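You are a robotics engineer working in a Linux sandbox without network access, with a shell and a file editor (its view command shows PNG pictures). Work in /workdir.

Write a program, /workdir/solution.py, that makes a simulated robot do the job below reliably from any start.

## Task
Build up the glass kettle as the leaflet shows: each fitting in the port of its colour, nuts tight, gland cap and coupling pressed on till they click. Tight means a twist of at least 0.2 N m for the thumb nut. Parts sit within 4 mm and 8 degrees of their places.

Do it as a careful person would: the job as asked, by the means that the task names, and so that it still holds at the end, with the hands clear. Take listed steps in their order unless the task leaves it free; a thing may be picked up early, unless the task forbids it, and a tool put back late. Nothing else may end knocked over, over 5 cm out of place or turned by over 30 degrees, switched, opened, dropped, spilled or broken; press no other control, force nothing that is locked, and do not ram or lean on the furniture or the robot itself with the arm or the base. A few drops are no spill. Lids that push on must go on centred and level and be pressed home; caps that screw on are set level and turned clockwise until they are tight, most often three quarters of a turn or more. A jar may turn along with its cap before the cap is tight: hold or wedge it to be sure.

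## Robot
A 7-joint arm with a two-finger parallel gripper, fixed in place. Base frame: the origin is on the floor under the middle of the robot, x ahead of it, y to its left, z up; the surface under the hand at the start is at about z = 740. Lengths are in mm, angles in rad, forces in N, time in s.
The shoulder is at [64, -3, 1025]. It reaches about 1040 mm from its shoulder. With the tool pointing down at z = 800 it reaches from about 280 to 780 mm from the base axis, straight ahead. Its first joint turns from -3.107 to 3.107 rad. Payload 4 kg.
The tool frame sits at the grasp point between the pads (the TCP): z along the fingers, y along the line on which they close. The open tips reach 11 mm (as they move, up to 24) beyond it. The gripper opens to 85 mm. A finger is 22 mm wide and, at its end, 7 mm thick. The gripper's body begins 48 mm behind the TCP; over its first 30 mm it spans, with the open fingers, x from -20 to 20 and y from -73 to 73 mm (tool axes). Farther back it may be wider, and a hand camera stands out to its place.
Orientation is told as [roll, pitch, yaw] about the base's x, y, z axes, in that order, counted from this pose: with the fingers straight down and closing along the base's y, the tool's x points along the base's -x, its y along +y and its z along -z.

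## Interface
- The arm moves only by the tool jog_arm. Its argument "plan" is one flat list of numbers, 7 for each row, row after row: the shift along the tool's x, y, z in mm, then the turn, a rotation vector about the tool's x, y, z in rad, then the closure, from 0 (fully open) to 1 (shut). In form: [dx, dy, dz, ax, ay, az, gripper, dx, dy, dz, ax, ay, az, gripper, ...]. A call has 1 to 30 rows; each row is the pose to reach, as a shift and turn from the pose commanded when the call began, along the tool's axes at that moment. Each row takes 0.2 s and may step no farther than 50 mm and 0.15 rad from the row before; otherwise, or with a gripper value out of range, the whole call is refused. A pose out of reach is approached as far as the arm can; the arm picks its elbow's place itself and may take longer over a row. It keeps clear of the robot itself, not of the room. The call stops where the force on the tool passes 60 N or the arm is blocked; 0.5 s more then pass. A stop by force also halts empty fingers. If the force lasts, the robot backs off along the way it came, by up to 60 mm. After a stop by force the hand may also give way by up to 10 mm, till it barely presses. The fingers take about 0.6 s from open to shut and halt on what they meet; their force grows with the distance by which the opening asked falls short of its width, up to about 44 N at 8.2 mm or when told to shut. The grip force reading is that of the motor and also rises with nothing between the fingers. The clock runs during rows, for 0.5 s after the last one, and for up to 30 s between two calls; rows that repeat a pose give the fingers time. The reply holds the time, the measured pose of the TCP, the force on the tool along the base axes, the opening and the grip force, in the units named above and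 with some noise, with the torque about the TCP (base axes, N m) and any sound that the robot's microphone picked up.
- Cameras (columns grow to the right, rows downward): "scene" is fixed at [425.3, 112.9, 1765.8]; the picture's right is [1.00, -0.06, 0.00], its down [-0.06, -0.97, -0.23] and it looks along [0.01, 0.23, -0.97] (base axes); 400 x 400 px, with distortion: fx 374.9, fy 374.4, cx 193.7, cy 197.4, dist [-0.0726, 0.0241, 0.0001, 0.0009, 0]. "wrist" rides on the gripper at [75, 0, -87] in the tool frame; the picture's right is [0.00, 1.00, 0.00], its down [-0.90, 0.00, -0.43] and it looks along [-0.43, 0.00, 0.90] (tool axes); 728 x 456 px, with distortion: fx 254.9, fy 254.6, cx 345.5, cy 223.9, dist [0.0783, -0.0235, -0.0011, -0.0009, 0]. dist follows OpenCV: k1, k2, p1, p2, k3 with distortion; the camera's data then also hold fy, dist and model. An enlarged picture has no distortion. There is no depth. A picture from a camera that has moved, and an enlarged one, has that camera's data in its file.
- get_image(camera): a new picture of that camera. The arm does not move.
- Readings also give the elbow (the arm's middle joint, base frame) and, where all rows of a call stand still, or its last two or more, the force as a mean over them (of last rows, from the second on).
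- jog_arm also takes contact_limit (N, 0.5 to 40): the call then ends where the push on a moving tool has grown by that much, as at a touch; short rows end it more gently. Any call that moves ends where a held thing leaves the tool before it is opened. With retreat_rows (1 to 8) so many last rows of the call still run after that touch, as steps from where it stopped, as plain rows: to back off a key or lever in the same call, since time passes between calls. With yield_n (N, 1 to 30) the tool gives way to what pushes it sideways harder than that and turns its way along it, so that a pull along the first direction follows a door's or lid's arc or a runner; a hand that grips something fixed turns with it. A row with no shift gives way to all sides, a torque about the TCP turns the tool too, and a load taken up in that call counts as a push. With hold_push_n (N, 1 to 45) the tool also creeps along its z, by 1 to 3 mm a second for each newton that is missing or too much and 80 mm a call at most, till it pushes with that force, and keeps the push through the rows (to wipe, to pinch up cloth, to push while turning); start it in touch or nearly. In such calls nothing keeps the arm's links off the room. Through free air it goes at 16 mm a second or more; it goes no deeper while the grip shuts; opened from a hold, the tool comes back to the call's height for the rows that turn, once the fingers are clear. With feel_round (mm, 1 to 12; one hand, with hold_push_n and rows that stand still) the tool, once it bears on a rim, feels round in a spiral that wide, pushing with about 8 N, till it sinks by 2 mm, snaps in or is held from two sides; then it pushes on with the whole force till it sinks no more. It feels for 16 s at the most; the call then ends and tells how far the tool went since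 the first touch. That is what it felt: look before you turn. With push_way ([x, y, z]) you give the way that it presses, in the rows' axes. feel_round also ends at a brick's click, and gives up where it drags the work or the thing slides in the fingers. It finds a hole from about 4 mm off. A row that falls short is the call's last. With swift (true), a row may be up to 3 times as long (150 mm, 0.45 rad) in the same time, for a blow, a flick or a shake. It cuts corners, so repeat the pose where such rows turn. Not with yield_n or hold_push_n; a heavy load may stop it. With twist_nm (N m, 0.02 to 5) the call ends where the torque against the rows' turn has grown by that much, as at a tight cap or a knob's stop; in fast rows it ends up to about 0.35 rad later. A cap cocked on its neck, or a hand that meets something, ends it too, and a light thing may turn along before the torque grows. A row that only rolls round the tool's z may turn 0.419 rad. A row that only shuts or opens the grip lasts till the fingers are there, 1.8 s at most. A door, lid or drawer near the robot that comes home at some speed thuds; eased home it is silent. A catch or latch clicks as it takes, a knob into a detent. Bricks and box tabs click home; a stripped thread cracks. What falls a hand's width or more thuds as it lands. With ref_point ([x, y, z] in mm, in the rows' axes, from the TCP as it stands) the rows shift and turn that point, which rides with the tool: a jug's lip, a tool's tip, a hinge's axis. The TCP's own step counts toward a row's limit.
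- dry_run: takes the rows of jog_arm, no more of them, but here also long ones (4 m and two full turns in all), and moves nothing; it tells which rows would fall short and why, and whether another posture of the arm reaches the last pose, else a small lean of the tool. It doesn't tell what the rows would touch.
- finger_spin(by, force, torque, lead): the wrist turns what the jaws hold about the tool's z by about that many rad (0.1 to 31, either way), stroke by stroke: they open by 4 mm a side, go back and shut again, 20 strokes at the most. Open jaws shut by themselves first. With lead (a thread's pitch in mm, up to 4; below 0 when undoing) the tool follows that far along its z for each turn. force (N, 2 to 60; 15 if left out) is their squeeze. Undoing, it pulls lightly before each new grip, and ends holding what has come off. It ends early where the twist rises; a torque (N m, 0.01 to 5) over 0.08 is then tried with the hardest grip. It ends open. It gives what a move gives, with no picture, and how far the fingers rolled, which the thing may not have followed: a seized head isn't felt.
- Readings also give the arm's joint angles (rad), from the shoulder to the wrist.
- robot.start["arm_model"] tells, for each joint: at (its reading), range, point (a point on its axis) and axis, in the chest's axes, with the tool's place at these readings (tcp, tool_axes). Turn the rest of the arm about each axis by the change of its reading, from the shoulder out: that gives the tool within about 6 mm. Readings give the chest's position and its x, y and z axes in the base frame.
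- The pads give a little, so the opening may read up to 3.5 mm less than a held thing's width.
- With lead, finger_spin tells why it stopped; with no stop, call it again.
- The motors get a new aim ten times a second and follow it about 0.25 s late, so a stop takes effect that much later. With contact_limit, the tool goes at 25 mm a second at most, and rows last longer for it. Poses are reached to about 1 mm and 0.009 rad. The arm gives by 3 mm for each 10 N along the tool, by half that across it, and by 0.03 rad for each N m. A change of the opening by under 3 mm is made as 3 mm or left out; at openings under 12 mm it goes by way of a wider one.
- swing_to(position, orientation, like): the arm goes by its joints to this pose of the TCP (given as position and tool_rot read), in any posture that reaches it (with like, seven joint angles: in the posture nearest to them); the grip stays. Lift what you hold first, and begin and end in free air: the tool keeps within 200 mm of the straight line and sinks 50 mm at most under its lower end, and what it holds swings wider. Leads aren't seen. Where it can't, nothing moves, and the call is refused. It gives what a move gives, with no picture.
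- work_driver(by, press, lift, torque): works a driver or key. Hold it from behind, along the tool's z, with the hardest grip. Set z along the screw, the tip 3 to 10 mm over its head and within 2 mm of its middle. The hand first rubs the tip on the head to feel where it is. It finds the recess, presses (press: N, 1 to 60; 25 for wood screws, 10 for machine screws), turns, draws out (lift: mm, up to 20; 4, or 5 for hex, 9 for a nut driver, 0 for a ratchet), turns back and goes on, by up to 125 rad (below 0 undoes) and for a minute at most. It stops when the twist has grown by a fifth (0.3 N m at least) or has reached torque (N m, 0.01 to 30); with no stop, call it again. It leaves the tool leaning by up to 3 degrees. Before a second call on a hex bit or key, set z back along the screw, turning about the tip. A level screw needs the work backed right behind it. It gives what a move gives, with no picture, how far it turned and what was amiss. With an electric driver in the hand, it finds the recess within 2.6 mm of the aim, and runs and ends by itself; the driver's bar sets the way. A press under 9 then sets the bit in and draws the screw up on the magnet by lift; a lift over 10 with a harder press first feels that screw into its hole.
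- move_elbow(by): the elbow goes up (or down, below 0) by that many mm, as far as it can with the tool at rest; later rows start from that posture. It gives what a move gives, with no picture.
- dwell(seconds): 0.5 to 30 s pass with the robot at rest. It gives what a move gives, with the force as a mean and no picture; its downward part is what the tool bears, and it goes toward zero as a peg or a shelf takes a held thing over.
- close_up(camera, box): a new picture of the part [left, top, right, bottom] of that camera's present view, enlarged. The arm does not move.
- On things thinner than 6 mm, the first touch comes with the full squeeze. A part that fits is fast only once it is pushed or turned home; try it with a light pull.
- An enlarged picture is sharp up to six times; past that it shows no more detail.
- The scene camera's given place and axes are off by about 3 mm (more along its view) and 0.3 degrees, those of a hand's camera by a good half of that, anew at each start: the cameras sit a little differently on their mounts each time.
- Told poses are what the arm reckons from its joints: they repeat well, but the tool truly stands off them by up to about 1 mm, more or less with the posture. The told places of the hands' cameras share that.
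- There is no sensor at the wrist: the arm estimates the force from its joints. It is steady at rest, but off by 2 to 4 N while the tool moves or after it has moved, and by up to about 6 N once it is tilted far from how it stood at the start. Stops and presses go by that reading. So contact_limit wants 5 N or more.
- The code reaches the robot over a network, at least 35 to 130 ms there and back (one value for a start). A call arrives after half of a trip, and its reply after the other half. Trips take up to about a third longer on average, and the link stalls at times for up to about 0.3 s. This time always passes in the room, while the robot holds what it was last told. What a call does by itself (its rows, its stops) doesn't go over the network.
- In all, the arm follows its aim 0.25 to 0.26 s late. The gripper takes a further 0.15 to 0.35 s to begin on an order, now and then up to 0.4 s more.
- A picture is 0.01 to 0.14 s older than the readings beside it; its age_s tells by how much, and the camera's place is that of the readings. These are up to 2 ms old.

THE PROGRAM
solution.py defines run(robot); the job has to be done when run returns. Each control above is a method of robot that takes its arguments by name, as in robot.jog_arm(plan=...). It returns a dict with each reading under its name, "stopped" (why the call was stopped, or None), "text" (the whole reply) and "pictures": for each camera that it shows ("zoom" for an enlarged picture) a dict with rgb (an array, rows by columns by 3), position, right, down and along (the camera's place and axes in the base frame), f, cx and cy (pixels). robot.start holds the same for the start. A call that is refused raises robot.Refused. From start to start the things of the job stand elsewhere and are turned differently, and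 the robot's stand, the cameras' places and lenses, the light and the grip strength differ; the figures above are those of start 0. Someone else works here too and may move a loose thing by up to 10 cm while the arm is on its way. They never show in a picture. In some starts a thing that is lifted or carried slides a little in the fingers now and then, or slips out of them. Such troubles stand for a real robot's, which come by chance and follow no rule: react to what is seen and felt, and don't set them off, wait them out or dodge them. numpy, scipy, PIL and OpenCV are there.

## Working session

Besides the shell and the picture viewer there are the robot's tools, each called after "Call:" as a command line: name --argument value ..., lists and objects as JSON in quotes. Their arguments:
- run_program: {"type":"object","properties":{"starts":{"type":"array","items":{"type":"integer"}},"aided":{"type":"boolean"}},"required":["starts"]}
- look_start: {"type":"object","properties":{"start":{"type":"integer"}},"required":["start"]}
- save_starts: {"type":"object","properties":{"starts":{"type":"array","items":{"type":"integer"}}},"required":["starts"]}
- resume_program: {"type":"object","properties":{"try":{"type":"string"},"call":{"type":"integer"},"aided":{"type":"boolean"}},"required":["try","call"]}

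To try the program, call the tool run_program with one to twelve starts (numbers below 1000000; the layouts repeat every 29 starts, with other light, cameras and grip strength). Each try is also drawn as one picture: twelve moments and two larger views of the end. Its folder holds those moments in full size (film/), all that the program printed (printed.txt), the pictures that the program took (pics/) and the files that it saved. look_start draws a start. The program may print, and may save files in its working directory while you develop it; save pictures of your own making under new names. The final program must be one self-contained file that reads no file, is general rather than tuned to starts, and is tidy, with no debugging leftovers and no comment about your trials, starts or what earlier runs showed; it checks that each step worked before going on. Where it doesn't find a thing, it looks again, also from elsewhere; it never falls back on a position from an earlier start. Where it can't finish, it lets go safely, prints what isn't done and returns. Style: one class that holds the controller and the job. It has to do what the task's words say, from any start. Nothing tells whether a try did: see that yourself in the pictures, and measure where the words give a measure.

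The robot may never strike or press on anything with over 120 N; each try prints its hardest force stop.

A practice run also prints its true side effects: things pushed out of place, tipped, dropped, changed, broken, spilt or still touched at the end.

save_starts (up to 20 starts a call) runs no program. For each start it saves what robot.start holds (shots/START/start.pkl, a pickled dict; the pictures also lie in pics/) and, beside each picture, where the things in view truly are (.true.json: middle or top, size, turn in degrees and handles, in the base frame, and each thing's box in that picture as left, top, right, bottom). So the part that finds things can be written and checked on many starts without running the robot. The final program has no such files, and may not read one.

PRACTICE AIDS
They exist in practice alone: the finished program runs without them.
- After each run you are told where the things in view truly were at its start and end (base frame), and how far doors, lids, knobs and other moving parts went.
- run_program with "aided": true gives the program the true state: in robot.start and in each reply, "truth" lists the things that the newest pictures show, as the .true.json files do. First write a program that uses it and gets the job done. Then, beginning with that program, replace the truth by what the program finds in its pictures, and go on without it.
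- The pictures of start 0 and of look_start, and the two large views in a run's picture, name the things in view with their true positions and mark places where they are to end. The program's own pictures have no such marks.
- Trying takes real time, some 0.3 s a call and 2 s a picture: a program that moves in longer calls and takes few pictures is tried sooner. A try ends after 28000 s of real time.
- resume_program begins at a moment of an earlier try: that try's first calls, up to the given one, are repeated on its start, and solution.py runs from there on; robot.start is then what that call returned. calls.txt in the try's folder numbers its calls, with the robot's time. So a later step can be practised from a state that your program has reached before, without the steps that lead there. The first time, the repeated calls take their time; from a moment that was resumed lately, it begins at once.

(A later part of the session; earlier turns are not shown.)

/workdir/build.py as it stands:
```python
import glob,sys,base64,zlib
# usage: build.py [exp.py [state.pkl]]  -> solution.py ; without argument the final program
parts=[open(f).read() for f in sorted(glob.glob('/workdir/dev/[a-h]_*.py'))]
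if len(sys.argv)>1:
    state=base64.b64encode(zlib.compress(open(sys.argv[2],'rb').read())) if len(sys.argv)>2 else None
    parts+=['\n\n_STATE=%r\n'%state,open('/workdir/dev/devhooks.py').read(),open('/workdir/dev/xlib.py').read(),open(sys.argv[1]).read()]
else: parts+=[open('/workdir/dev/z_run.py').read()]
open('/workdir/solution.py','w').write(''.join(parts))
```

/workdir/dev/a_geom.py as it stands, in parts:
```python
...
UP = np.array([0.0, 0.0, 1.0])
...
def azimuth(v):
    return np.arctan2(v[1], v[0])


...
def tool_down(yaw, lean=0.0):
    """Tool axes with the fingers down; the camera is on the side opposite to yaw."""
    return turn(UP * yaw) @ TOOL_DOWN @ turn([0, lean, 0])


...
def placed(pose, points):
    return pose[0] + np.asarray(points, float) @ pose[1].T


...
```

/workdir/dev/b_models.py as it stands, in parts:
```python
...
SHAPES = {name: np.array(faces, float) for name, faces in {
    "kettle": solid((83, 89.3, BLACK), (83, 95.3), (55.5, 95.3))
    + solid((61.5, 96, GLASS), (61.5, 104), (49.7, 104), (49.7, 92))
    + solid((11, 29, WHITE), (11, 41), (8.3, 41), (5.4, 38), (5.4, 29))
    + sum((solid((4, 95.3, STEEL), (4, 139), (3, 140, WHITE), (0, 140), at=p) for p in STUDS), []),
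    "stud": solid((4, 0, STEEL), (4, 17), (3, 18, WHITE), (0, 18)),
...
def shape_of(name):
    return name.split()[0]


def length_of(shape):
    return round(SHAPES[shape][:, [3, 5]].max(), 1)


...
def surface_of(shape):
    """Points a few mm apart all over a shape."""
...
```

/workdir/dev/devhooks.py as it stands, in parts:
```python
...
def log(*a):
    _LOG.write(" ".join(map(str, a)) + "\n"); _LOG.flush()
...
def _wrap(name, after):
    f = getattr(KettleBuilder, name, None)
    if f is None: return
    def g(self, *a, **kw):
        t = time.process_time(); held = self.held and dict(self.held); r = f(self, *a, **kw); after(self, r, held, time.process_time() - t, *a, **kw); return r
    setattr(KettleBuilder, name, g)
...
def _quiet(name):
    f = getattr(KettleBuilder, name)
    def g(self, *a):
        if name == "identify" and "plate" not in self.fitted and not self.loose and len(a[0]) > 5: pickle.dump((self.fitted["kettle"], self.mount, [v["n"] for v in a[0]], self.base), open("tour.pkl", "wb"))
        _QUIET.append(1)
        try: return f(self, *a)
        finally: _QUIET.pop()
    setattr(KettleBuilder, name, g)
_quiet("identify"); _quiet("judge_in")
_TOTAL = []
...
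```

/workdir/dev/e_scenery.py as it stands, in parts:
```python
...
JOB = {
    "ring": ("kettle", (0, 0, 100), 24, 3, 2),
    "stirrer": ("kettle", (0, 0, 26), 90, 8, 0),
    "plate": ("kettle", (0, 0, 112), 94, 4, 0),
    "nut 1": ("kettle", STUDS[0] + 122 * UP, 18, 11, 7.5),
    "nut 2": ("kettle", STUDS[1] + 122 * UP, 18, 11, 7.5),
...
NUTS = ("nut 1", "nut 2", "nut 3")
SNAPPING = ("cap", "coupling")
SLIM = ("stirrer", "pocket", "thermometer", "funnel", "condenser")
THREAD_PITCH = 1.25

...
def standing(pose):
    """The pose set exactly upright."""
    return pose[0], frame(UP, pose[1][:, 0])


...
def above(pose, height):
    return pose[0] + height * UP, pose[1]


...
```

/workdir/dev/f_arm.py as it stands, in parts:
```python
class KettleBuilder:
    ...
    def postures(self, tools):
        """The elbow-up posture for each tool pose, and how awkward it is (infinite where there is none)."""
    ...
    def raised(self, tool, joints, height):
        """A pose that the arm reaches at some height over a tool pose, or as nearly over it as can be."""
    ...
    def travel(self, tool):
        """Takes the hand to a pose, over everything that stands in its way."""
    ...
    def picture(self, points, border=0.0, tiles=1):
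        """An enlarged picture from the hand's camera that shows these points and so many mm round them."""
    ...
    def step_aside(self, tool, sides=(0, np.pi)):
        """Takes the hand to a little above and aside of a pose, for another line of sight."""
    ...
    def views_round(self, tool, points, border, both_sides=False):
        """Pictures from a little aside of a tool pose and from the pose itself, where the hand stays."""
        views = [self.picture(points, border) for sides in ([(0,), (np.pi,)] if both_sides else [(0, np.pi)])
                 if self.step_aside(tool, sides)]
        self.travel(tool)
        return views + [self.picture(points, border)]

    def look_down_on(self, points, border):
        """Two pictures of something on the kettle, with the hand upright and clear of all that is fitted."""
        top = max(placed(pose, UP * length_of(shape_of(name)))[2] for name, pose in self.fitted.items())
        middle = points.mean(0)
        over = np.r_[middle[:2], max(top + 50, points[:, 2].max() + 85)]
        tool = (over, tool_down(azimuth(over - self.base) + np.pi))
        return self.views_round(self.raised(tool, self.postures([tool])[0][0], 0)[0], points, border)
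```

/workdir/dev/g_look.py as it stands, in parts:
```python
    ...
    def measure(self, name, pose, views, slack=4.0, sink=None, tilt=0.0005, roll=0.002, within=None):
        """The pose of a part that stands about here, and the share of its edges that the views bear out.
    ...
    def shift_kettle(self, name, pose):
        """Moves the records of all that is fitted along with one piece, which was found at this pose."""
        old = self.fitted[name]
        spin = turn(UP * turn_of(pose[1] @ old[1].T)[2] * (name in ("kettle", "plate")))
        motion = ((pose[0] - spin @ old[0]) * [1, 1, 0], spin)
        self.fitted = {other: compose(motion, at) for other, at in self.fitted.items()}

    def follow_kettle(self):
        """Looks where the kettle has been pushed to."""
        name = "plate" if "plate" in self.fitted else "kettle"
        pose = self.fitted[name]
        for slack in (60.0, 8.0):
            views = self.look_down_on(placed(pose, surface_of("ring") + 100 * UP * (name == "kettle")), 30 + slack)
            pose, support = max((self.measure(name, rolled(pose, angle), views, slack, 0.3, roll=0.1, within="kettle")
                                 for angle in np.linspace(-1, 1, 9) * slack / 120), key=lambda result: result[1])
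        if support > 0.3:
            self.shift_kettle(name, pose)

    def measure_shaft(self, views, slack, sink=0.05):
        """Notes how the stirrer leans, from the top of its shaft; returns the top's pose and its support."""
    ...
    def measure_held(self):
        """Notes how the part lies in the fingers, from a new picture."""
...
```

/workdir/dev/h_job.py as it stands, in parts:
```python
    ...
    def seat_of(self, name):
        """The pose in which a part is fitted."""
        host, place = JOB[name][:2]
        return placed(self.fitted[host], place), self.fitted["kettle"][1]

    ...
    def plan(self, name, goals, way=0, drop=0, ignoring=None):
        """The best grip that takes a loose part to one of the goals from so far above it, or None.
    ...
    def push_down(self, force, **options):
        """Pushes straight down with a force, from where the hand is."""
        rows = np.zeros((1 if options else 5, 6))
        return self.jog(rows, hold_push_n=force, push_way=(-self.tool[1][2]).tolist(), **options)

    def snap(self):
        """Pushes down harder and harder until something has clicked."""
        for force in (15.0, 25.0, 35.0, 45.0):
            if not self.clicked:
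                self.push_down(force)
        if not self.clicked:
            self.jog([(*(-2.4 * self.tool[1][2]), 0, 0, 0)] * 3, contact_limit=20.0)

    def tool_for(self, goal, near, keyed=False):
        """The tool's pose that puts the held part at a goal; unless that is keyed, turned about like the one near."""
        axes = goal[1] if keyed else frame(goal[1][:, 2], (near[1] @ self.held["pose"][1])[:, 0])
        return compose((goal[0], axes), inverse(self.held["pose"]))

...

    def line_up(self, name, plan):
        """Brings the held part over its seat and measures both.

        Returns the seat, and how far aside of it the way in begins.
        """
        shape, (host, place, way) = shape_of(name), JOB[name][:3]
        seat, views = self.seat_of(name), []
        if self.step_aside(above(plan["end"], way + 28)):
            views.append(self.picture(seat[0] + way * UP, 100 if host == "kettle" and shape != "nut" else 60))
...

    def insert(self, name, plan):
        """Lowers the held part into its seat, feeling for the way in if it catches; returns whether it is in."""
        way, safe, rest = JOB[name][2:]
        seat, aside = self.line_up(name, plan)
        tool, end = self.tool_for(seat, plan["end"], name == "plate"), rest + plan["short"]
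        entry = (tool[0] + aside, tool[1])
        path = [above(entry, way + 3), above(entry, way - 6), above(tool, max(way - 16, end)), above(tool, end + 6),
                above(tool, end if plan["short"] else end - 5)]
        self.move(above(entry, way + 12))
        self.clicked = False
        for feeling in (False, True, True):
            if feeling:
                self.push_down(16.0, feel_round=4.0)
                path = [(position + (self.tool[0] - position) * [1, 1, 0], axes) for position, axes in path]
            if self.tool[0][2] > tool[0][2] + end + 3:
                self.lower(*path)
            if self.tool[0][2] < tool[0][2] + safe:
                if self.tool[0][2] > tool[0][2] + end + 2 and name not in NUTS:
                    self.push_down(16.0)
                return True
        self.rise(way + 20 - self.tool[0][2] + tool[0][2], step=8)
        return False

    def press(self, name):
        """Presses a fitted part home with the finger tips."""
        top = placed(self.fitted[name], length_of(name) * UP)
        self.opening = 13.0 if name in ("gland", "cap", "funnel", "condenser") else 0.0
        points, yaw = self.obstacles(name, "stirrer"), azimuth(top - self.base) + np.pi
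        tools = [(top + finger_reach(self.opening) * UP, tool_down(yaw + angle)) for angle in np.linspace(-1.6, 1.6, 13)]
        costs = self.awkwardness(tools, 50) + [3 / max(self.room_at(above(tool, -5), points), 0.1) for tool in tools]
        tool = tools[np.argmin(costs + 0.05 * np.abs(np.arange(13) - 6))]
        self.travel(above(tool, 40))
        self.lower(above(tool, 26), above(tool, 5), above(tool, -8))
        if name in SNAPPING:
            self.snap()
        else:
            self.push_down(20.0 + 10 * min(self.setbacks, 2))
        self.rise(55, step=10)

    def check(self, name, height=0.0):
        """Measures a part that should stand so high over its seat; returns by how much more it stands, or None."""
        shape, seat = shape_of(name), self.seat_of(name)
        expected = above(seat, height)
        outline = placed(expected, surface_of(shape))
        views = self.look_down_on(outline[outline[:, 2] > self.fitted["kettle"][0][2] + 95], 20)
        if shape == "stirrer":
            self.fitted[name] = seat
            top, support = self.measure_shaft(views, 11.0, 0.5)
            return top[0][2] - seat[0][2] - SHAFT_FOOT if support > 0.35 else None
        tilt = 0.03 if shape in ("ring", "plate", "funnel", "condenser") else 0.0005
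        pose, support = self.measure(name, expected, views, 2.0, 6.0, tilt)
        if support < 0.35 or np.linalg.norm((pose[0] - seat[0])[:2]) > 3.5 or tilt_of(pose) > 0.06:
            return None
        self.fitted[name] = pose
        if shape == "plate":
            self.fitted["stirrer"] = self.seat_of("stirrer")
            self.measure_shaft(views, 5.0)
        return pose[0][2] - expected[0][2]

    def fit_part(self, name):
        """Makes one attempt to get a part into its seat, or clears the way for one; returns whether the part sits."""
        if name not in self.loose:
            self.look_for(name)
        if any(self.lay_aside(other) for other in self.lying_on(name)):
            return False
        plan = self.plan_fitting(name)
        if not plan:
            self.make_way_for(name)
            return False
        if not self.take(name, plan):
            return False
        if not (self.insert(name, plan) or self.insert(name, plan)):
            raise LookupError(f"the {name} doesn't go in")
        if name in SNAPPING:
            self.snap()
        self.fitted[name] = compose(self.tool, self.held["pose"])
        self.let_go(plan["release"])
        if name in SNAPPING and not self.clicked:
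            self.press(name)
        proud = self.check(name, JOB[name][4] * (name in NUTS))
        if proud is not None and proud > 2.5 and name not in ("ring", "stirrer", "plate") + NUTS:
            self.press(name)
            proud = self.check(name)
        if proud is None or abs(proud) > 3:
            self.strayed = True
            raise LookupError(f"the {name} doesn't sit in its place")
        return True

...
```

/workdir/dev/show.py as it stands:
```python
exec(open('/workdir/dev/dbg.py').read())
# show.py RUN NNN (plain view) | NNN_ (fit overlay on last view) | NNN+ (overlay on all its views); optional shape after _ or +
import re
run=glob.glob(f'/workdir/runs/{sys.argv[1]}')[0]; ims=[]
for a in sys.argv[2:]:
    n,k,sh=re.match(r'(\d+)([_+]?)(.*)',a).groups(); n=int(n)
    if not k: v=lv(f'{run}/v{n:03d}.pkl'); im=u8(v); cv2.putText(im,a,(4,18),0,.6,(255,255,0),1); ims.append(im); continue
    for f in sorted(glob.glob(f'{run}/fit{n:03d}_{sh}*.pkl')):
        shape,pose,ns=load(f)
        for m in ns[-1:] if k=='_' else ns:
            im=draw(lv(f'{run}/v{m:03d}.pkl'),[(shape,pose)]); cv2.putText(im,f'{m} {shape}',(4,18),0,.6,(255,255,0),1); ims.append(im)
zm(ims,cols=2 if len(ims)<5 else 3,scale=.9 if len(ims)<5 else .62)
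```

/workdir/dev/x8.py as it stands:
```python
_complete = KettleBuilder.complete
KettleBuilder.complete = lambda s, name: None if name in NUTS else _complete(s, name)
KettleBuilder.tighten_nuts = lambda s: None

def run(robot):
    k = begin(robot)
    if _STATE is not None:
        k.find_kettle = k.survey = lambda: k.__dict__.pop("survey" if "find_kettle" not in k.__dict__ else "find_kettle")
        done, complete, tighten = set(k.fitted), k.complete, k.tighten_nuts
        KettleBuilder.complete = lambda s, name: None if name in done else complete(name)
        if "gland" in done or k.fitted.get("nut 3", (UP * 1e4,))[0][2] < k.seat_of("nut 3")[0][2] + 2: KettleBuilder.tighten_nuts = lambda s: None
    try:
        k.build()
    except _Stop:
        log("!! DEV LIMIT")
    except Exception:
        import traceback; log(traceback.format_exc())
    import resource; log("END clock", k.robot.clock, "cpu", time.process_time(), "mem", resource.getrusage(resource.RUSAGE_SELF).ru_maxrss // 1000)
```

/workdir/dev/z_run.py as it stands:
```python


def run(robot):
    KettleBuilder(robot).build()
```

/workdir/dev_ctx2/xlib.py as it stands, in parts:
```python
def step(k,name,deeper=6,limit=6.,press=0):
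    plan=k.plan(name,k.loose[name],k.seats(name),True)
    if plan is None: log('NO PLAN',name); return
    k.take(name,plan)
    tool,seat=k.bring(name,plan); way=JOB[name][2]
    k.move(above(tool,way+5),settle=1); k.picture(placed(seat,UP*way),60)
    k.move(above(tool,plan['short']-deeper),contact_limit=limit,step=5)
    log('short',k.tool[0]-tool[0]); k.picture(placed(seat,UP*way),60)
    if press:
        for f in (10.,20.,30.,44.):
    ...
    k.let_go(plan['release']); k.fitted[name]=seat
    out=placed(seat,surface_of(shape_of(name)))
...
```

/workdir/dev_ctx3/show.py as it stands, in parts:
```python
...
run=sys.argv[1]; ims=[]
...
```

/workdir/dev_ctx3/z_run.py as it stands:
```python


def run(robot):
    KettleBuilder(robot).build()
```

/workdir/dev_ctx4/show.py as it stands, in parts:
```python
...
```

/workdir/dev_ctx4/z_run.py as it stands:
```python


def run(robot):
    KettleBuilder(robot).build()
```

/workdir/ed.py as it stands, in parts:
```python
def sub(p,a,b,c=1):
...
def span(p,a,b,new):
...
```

View /workdir/pics/m.png

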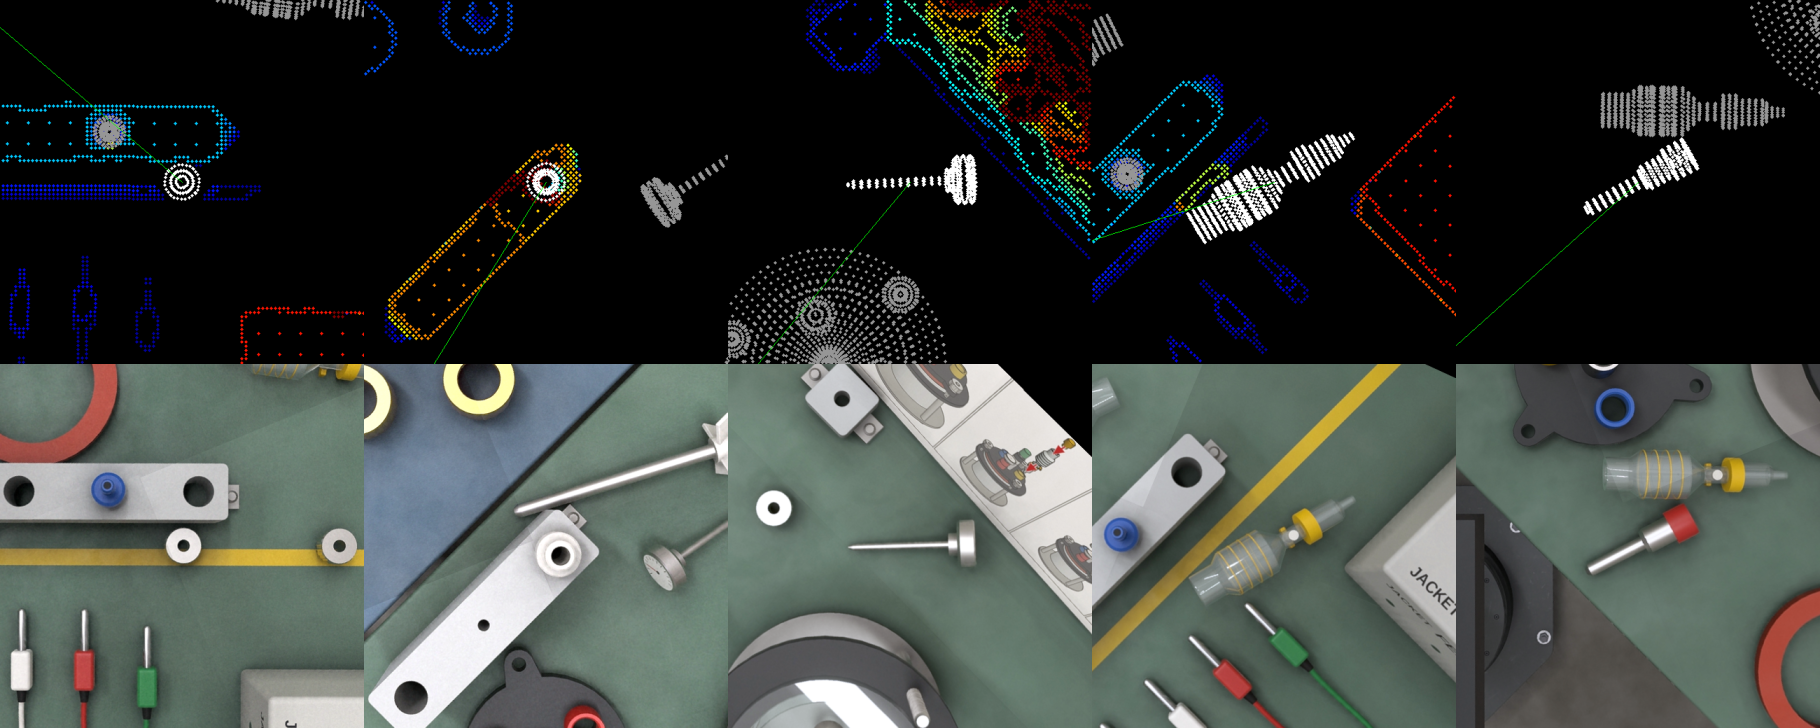

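```bash
cd /workdir && python3 dev/show.py 028_start78 160_ 162+ 148_; sed -n '/^def behind_hand/,/^def colour_maps/p;/^def edges_of/,$p' dev/c_vision.py
```

```text
def behind_hand(view, points):
    """Which points the hand hides from its own camera."""
    if "tool" not in view:
        return np.zeros(len(points), bool)
    to_tool = inverse(view["tool"])
    eye = placed(to_tool, view["eye"])
    ways = placed(to_tool, points) - eye + 1e-9
    spans = (sight_boxes(view["width"] + 2)[None] - eye) / ways[:, None, None]
    enter, leave = spans.min(2).max(-1), spans.max(2).min(-1)
    return ((enter < leave) & (enter < 1) & (leave > 0)).any(1)


def open_part(view):
    """Mask of the pixels that show the room and not the hand."""
    if "open" not in view:
        mask = (view["rgb"].max(-1) > 0).astype(np.uint8)
        if "tool" in view:
            for box in sight_boxes(view["width"]):
                corners = np.array(list(itertools.product(*(box + [[-2], [2]]).T)))
                pixels = project(view, placed(view["tool"], corners))[0]
                cv2.fillConvexPoly(mask, cv2.convexHull(np.clip(pixels, -2e4, 2e4).astype(np.int32)), 0)
        view["open"] = mask
    return view["open"]


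def colour_maps(view):
def edges_of(shape, pose, view, others=()):
    """The edges of a shape that a view should show, each with the change of colour across it."""
    faces = SHAPES[shape]
    eye = placed(inverse(pose), view["eye"])
    points, ways, flank = outline_of(faces, eye, max(1.5, 4 * np.linalg.norm(eye) / view["f"]))
    keep = in_picture(view, project(view, placed(pose, points))[0], 3) & ~behind_hand(view, placed(pose, points))
    points, ways, flank = points[keep], ways[keep], flank[keep]
    across = unit(np.cross(ways, points - eye))
    (near_a, a), (near_b, b) = (cast(faces, eye, unit(points + side * across - eye)) for side in (0.3, -0.3))
    distance = np.linalg.norm(points - eye, axis=1)
    keep = (np.maximum(near_a, near_b) > distance - 1.0) & (np.minimum(near_a, near_b) < distance + 4.0)
    keep &= (a != BLADES) & (b != BLADES) & ~((a == b) & (flank | np.isin(a, (GLASS, COIL, HOLE, MIRROR, BLACK))))
    keep &= ~(np.isin(a, (GLASS, COIL)) & np.isin(b, (GLASS, COIL)))
    for other, other_pose in others:
        to_other = inverse(other_pose)
        origin = placed(to_other, view["eye"])
        keep &= cast(SHAPES[other], origin, unit(placed(to_other, placed(pose, points)) - origin))[0] > distance - 0.5
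    if keep.sum() <= 10:
        return None
    points, across, flank = points[keep], across[keep] * np.where(a > b, -1, 1)[keep, None], flank[keep]
    a, b = np.minimum(a, b)[keep], np.maximum(a, b)[keep]
    change = (TYPICAL[a] - TYPICAL[b]) @ OPPONENT.T
    change[(a <= GREEN) & (b != HOLE), 0] = 0
    change = np.c_[unit(change), np.zeros(len(a))]
    unsigned = (a == b) | (a > WHITE)
    shiny = np.isin(a, (STEEL, MIRROR)) & (b == AIR)
    weight = np.where(shiny & flank, 0.15, np.where(unsigned, 0.4, 1.0))
    beyond = sample(opponent_of(view), project(view, placed(pose, points - 3.5 * across))[0][None])[0]
    sight = unit(eye)
    mirrors_ceiling = (sight * [1, 1, -1]) @ pose[1][2] > 0.3
    grey = (a == STEEL) & (b == AIR) & (beyond[:, 3] < -40) & mirrors_ceiling
    change[grey], unsigned[grey], weight[grey] = (0, 0, 0, 1), False, 1.0
    points = points + 0.45 * across * (grey & flank)[:, None]
    return {"points": points, "across": across, "change": change, "unsigned": unsigned, "weight": weight}


def edge_pixels(edges, pose, view):
    """Where the edges lie in the picture, the directions across them, and their size of a pixel."""
    pixels, depth = project(view, placed(pose, edges["points"]))
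    normals = unit(project(view, placed(pose, edges["points"] + edges["across"]))[0] - pixels)
    return pixels, normals, depth / view["f"]


def edge_strength(edges, view, pixels, normals, blur=0.8):
    """Contrast of the expected kind, and the brightness, at a row of pixels for each edge."""
    image = cv2.GaussianBlur(opponent_of(view), (0, 0), blur) if blur > 0.8 else opponent_of(view)
    across, along = 1.5 * blur * normals[:, None], normals[:, None, ::-1] * [1, -1]
    a, b = (sum(sample(image, pixels + side * across + k * along) for k in (-1.5, 0, 1.5)) / 3 for side in (1, -1))
    signed = np.maximum(np.einsum("nkc,nc->nk", a - b, edges["change"]), 0)
    contrast = np.where(edges["unsigned"][:, None], np.linalg.norm((a - b)[..., :3], axis=-1), signed)
    return contrast, (a[..., 0] + b[..., 0]) / 2 + 25


def nearest_edges(edges, pose, view, reach):
    """For each edge: how far off (mm) the likeliest edge within reach lies, and how distinct it is."""
    pixels, normals, scale = edge_pixels(edges, pose, view)
    span = max(reach / np.median(scale), 2.0)
    stride = max(0.5, span / 30)
    steps = np.arange(-np.ceil(span / stride) - 1, np.ceil(span / stride) + 2) * stride
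    contrast, brightness = edge_strength(edges, view, pixels[:, None] + steps[:, None] * normals[:, None], normals)
    left, mid, right = contrast[:, :-2], contrast[:, 1:-1], contrast[:, 2:]
    relative = mid / brightness[:, 1:-1]
    merit = ((mid >= left) & (mid > right)) * relative ** 2 / (relative ** 2 + 0.09 ** 2)
    best = (merit * np.exp(-(steps[1:-1] / span) ** 2)).argmax(1)
    rows = np.arange(len(best))
    left, mid, right = left[rows, best], mid[rows, best], right[rows, best]
    offset = steps[1:-1][best] + stride * np.clip((right - left) / (2 * (2 * mid - left - right) + 1e-6), -0.5, 0.5)
    crossing = edge_strength({**edges, "unsigned": rows >= 0}, view, (pixels + offset[:, None] * normals)[:, None],
                             normals[:, ::-1] * [1, -1])[0][:, 0]
    return offset * scale, merit[rows, best] / (1 + (crossing / (0.45 * mid + 3)) ** 4), scale


def best_shift(pairs, pose, shifts, step):
    """Of shifts that lie a step apart, the one that lays a pose's edges on the most contrast in their views."""
    total = 0
    for edges, view in pairs:
        pixels, normals, scale = edge_pixels(edges, pose, view)
        centre, stride = placed(pose, edges["points"].mean(0)), max(step / np.median(scale), 1.0)
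        moves = np.round((project(view, centre + shifts)[0] - project(view, centre)[0]) / stride)
        moves, index = np.unique(moves, axis=0, return_inverse=True)
        contrast, brightness = edge_strength(edges, view, pixels[:, None] + stride * moves, normals, max(0.6 * stride, 0.8))
        total = total + (edges["weight"] @ (contrast / (contrast + 0.15 * brightness)))[index.ravel()]
    return shifts[total.argmax()]


def fit(shape, pose, views, spread, search=0.0, reach=2.0, finest=0.7, others=(), mount=None, about=None,
        axes=np.eye(3)):
    """Fits a pose to the edges in some views.

    spread tells how far the pose may be off (three shifts, three turns, along axes and about a point).
    With mount, the hand camera's place on its mount is fitted too, in place.
    Returns the pose and the share of its edges that the views bear out.
    """
    middle = UP * length_of(shape) / 2 if about is None else about
    start = (placed(pose, middle), pose[1])
    basis = np.kron(np.eye(2), axes)
    count = 6 if mount is None else 12
    belief = np.diag(1 / np.array([1.0] * 6 + [2.0] * 3 + [0.004] * 3) ** 2)[:count, :count]
    belief[:6, :6] = basis @ np.diag(1 / np.array(spread, float) ** 2) @ basis.T

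    def visible():
        pairs = [(edges_of(shape, pose, view, others), view) for view in views]
        return [pair for pair in pairs if pair[0]]

    pairs = visible()
    if pairs and search:
        step = max(0.6, search / (9 if min(spread[:3]) > 1 else 18))
        counts = [int(min(search, 2 * s) / step) for s in spread[:3]]
        shifts = step * np.array(list(itertools.product(*(range(-n, n + 1) for n in counts)))) @ axes.T
        pose = (pose[0] + best_shift(pairs, pose, shifts, step), pose[1])
    support = 0.0
    for k, within in enumerate(np.geomspace(reach, finest, 9)):
        pairs = visible() if k % 3 == 0 else pairs
        if not pairs:
            return pose, 0.0
        centre = placed(pose, middle)
        state = np.r_[centre - start[0], turn_of(pose[1] @ start[1].T), () if mount is None else mount]
        normal, gradient, borne, due = belief.copy(), -belief @ state, 0.0, 0.0
        for edges, view in pairs:
            offset, merit, scale = nearest_edges(edges, pose, view, within)
            points, across = placed(pose, edges["points"]), edges["across"] @ pose[1].T
            rows = [across, np.cross(points - centre, across)]
            if mount is not None:
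                rows += [-across @ view["tool"][1], -np.cross(points - view["eye"], across) @ view["tool"][1]]
            rows = np.hstack(rows)
            noise = 0.35 * within + 0.3 * scale
            weight = edges["weight"] * merit / (1 + (offset / noise) ** 2) / noise ** 2
            normal += rows.T @ (rows * weight[:, None])
            gradient += rows.T @ (offset * weight)
            borne += edges["weight"] @ (merit * (np.abs(offset) < 0.65 * finest + 0.7 * scale))
            due += edges["weight"].sum()
        change = np.linalg.solve(normal, gradient)
        rotation = turn(change[3:6]) @ pose[1]
        pose, support = (centre + change[:3] - rotation @ middle, rotation), borne / due
        if mount is not None:
            mount += change[6:]
            for view in views:
                remount(view, mount)
    return pose, support
```

View /workdir/pics/m.png

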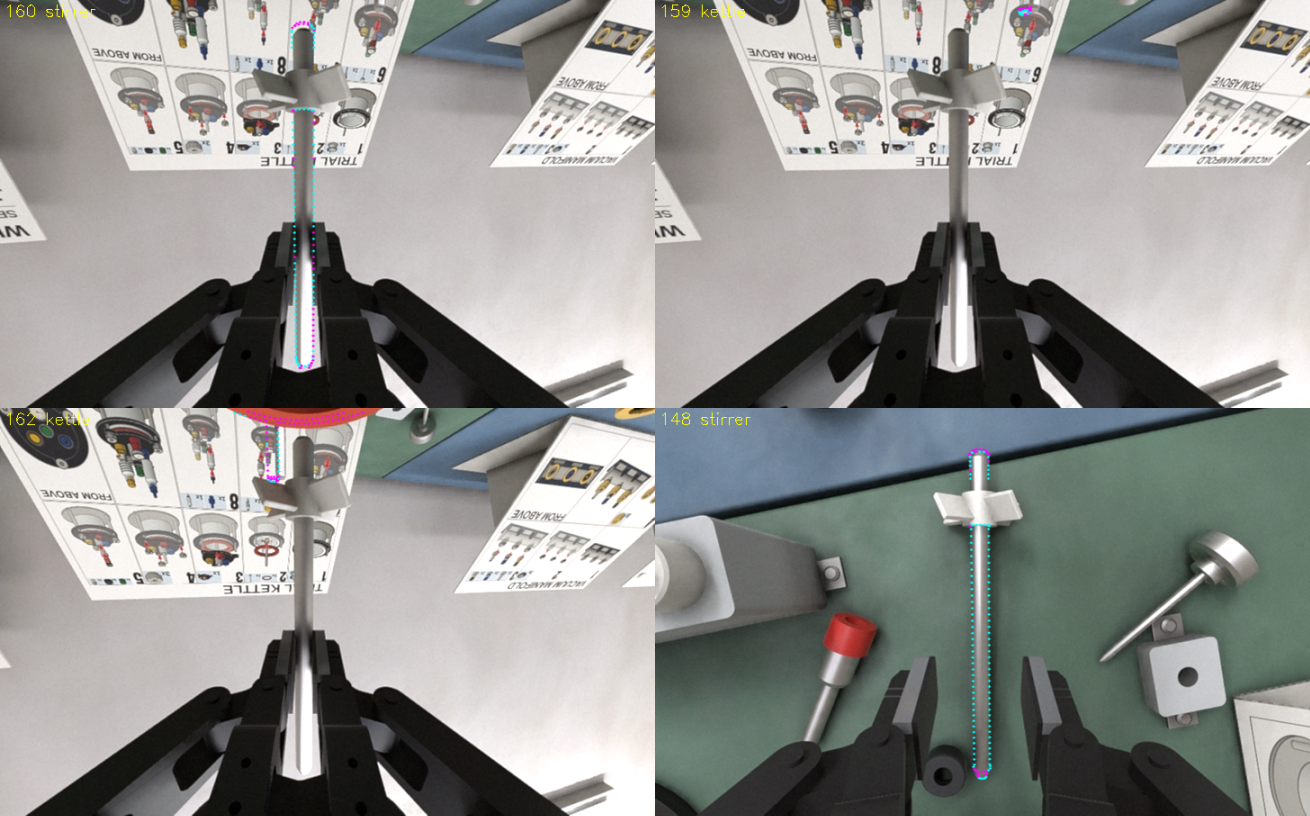

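```bash
cd /workdir && grep -n -A12 "^def lowest_point" dev/d_find.py; cat > C <<'E'
#!/bin/bash
# C RUN FROM TO: compact calls between call numbers
./L $1 2>/dev/null >/dev/null; grep -v " pic " runs/$1*/log.txt | awk -v a=$2 -v b=$3 '/^  #/{n=substr($1,2)+0} n>=a&&n<=b' | sed -E "s/'push_way': \[[^]]*\],? ?//; s/\{'contact_limit': 7.0\}/CL/; s/'hold_push_n'/push/; s/ r[0-9]+ / /; s/jog_a/j/; s/, /,/g; s/\] \[[-0-9.,]*\] f/] f/; s/ tz [-0-9.]+//; s/ q3 [-0-9.]+//; s/stopped in row//; s/ +/ /g" | cut -c1-${W:-170}
E
chmod +x C; ./C 028_start77 445 454; ./C 028_start77 588 607
```

```text
124:def lowest_point(shape, feet, axes):
125-    """Heights above the table of the lowest points of a shape."""
126-    radii, heights = SHAPES[shape][:, [2, 4]].ravel(), SHAPES[shape][:, [3, 5]].ravel()
127-    rise = axes[..., 2:]
128-    return feet[..., 2] - TABLE_Z + (heights * rise - radii * np.sqrt(np.maximum(1 - rise ** 2, 0))).min(-1)
129-
130-
131-def match_at(shape, mark, views, stance):
132-    """How much the views look like a shape with its mark near a point, at best, and at what pose.
133-
134-    stance is 1 for upright, -1 for upside down and 0 for lying or leaning.
135-    """
136-    random = np.random.default_rng(0)
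 #445 t690 j 1 p [488.7,228.1,997.8] f [1.3,1.1,-4.7] w 33.5 41.8 
 #446 t691 j 4 CL p [489.5,226.9,988.3] f [0.0,-0.9,-3.3] w 33.5 41.8 
 #447 t692 j 4 CL p [489.4,227.7,979.6] f [-0.6,-2.1,-3.8] w 33.5 42.1 
 #448 t694 j 5 CL p [489.1,227.6,968.7] f [-0.2,-0.6,-2.8] w 33.5 42.1 
 #449 t696 j 10 CL p [488.7,226.9,920.0] f [-0.8,-1.9,-1.9] w 33.5 42.1 
 #450 t698 j 5 CL p [488.7,227.2,915.1] f [0.6,-2.1,-2.3] w 33.5 42.0 5: TOUCH 
 #451 t699 j 3 CL p [488.9,227.3,915.2] f [-0.2,-3.2,-1.6] w 33.5 41.9 3: TOUCH 
INSERT thermometer True [0.59 3.4 1.78]
 #452 t701 j 1 p [489.1,228.6,915.2] f [-0.1,-0.5,-2.4] w 55.9 0.0 
 #453 t702 j 4 p [488.5,194.8,924.9] f [0.9,-0.4,-3.0] w 55.9 0.1 
 #454 t703 j 3 p [488.4,194.8,1030.3] f [0.2,0.2,-4.0] w 55.9 0.1 
 #589 t948 j 1 p [551.2,259.1,1028.2] f [0.5,0.6,0.6] w 21.6 42.1 
 #590 t950 j 4 CL p [550.7,260.0,1018.6] f [0.8,-0.1,0.0] w 21.6 42.1 
 #591 t951 j 4 CL p [551.2,259.3,1011.4] f [-1.1,0.2,1.9] w 21.6 41.8 
 #592 t953 j 4 CL p [550.6,259.2,1006.7] f [-0.7,1.2,0.2] w 21.6 42.1 4: TOUCH 
 #593 t954 j 2 CL p [551.6,259.5,1006.9] f [-1.7,0.5,0.2] w 21.6 41.9 2: TOUCH 
 #594 t955 j 5 {push: 16.0,} p [551.7,259.9,1004.8] f [-3.2,0.3,15.1] w 21.6 41.9 
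INSERT stopper True [1.61 0.6 4.35]
 #595 t957 j 1 p [551.5,259.9,1004.9] f [-2.2,0.5,-1.6] w 44.3 0.1 
 #596 t958 j 4 p [551.3,259.4,1029.2] f [-1.0,0.5,0.0] w 44.3 0.0 
 #597 t960 j 6 p [516.4,322.1,1113.1] f [2.3,0.6,0.3] w 44.3 0.0 
 #599 t962 j 5 p [549.9,259.0,1073.6] f [1.3,1.1,-0.8] w 44.3 0.2 
MEASURE 600 stopper d [1.12 0.27 4.25] tilt 0.0 rel [ 32.12 18.33 222.59] tiltabs 0.1 support 0.93 ERR [ 0.3 -0.2 -0.5] 0
CHECK stopper 4.25
 #601 t964 j 4 p [552.2,259.7,1056.3] f [-1.4,-0.4,1.3] w 0.0 26.6 
 #602 t966 j 6 CL p [550.8,260.0,1042.7] f [1.1,-0.5,0.3] w 0.0 26.3 
 #603 t967 j 5 CL p [551.3,259.5,1021.6] f [-0.6,1.5,0.0] w 0.0 26.1 
 #604 t969 j 6 CL p [551.9,259.7,1016.9] f [0.9,-1.0,0.3] w 0.0 32.8 6: TOUCH 
 #605 t971 j 4 CL p [552.0,259.7,1016.9] f [0.5,-1.8,-0.6] w 0.0 33.6 4: TOUCH 
 #606 t972 j 5 {push: 20.0,} p [552.3,259.9,1013.0] f [-2.5,-0.6,17.1] w 0.0 33.1 
 #607 t974 j 6 p [552.0,260.0,1055.9] f [-0.5,1.3,-1.2] w 0.0 26.5 
PRESS stopper False
```

```bash
cd /workdir && python3 - <<'E'
from ed import *
sub('d','''    radii, heights = SHAPES[shape][:, [2, 4]].ravel(), SHAPES[shape][:, [3, 5]].ravel()
    rise = axes[..., 2:]
''','''    radii, heights = SHAPES[shape][:, [2, 4]].ravel(), SHAPES[shape][:, [3, 5]].ravel()
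    if shape == "stirrer":
        radii = np.minimum(radii, 21.0)  # it rests on two of its blades
    rise = axes[..., 2:]
''')
span('h','    def line_up(','    def insert(','''    def measure_seat(self, name, views):
        """The seat of a part as the views show it, or None."""
        shape, (host, place), seat = shape_of(name), JOB[name][:2], self.seat_of(name)
        if shape == "nut":
            seat, support = self.measure("stud", seat, views, 2.0, 0.05, within="kettle")
        elif shape == "coupling":
            seat, support = self.measure_shaft(views, 2.5)
        else:
            pose, support = self.measure(host, self.fitted[host], views, 3.0, 0.1, roll=0.01)
            seat = (placed(pose, place), pose[1] if shape == "plate" else seat[1])
            if support > 0.3 and host in ("kettle", "plate"):
                self.shift_kettle(host, pose)
        if shape == "gland" and support > 0.3:
            self.measure_shaft(views, 4.0)
        return standing(seat) if support > 0.3 else None

    def line_up(self, name, plan):
        """Measures the held part and its seat and brings the one over the other; returns the seat."""
        (host, _, way), keyed = JOB[name][:3], name == "plate"
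        border, steep = 100 if host == "kettle" and name not in NUTS else 60, plan["end"][1][2, 2] < -0.65
        seat, views = self.seat_of(name), []
        if steep and self.step_aside(above(self.tool_for(seat, plan["end"], keyed), way + 28)):
            views.append(self.picture(seat[0] + way * UP, border))
            self.measure_held()
            self.travel(above(self.tool_for(seat, plan["end"], keyed), way + 28))
            seat = self.measure_seat(name, views + [self.picture(seat[0] + way * UP, border)])
            if seat:
                return seat
        seat = self.measure_seat(name, self.look_down_on(self.seat_of(name)[0] + way * UP, border, True))
        if not seat:
            self.follow_kettle()
            seat = self.measure_seat(name, self.look_down_on(self.seat_of(name)[0] + way * UP, border, True))
        if not seat:
            raise LookupError(f"the {host} isn't where it was")
        self.travel(above(self.tool_for(seat, plan["end"], keyed), way + 28))
        self.measure_held()
        return seat

''')
sub('h','''        seat, aside = self.line_up(name, plan)
''','''        seat = self.line_up(name, plan)
        shaft_top = placed(self.fitted["stirrer"], 180 * UP) if name in ("plate", "gland") else seat[0]
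''')
sub('h','entry = (tool[0] + aside, tool[1])','entry = (tool[0] + (shaft_top - seat[0]) * [1, 1, 0], tool[1])')
sub('h','''                if self.tool[0][2] > tool[0][2] + end + 2 and name not in NUTS:
                    self.push_down(16.0)
''','''                for force in (16.0, 28.0)[:1 + (name in PLUGS)]:
                    if self.tool[0][2] > tool[0][2] + end + 2 and name not in NUTS:
                        self.push_down(force)
''')
sub('e','SNAPPING = ("cap", "coupling")\n','SNAPPING = ("cap", "coupling")\nPLUGS = ("gland", "stopper", "nozzle")\n')
sub('h','''    def press(self, name):''','''    def press(self, name, force):''')
sub('h','self.push_down(20.0 + 10 * min(self.setbacks, 2))','self.push_down(force)')
sub('h','''            self.press(name)
        proud = self.check(name, JOB[name][4] * (name in NUTS))
        if proud is not None and proud > 2.5 and name not in ("ring", "stirrer", "plate") + NUTS:
            self.press(name)
            proud = self.check(name)
''','''            self.press(name, 45.0)
        proud = self.check(name, JOB[name][4] * (name in NUTS))
        for force in () if name in ("ring", "stirrer", "plate") + NUTS else (22.0, 42.0):
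            if proud is not None and proud > 2.2:
                self.press(name, force)
                proud = self.check(name)
''')
sub('h','''        self.fitted[name] = pose
        if shape == "plate":''','''        proud = pose[0][2] - expected[0][2]
        self.fitted[name] = pose if shape == "nut" or proud > 2.2 else above(pose, -proud)
        if shape == "plate":''')
sub('h','        return pose[0][2] - expected[0][2]\n','        return proud\n')
span('f','    def look_down_on(',None,'''    def look_down_on(self, points, border, both_sides=False):
        """Pictures of something on the kettle, with the hand upright and all it holds clear of what is fitted."""
        points = np.atleast_2d(points)
        top = max(placed(pose, UP * length_of(shape_of(name)))[2] for name, pose in self.fitted.items())
        reach = placed(self.held["pose"], surface_of(shape_of(self.held["name"])))[:, 2].max() if self.held else 0.0
        over = np.r_[points.mean(0)[:2], max(top + 30 + max(reach, 20), points[:, 2].max() + 85)]
        tool = (over, tool_down(azimuth(over - self.base) + np.pi))
        return self.views_round(self.raised(tool, self.postures([tool])[0][0], 0)[0], points, border, both_sides)

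''')
sub('g','''        for slack in (60.0, 8.0):
''','''        for slack, angles in ((60.0, np.linspace(-0.5, 0.5, 9)), (8.0, (0.0,))):
''')
sub('g','for angle in np.linspace(-1, 1, 9) * slack / 120)','for angle in angles)')
sub('dev/devhooks.py','''_quiet("identify"); _quiet("judge_in")''','''_quiet("identify"); _quiet("judge_in"); _quiet("follow_kettle"); _wrap("follow_kettle", lambda k, r, h, t: log("FOLLOW", k.fitted["kettle"][0]))''')
E
tail -5 dev/f_arm.py; head -3 dev/g_look.py; export OMP_NUM_THREADS=1 && (python3 dev/mock.py 76 & python3 dev/mock.py 78; wait)
```

```text
        reach = placed(self.held["pose"], surface_of(shape_of(self.held["name"])))[:, 2].max() if self.held else 0.0
        over = np.r_[points.mean(0)[:2], max(top + 30 + max(reach, 20), points[:, 2].max() + 85)]
        tool = (over, tool_down(azimuth(over - self.base) + np.pi))
        return self.views_round(self.raised(tool, self.postures([tool])[0][0], 0)[0], points, border, both_sides)

    # ------------------------------------------------------------ finding and measuring

    def find_kettle(self):
The kettle is built up.
76 calls 383 time 580 least room 0.3 ('thermometer', array([ 231., -415., 1009.])) cpu 20
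The kettle is built up.
78 calls 387 time 585 least room 0.7 ('thermometer', array([ 505., -233., 1013.])) cpu 21
```

```bash
cd /workdir && python3 build.py dev/x8.py && python3 -c "import solution" && rm -f log.txt; rm -rf runs/027*
```

```text
(no output)
```

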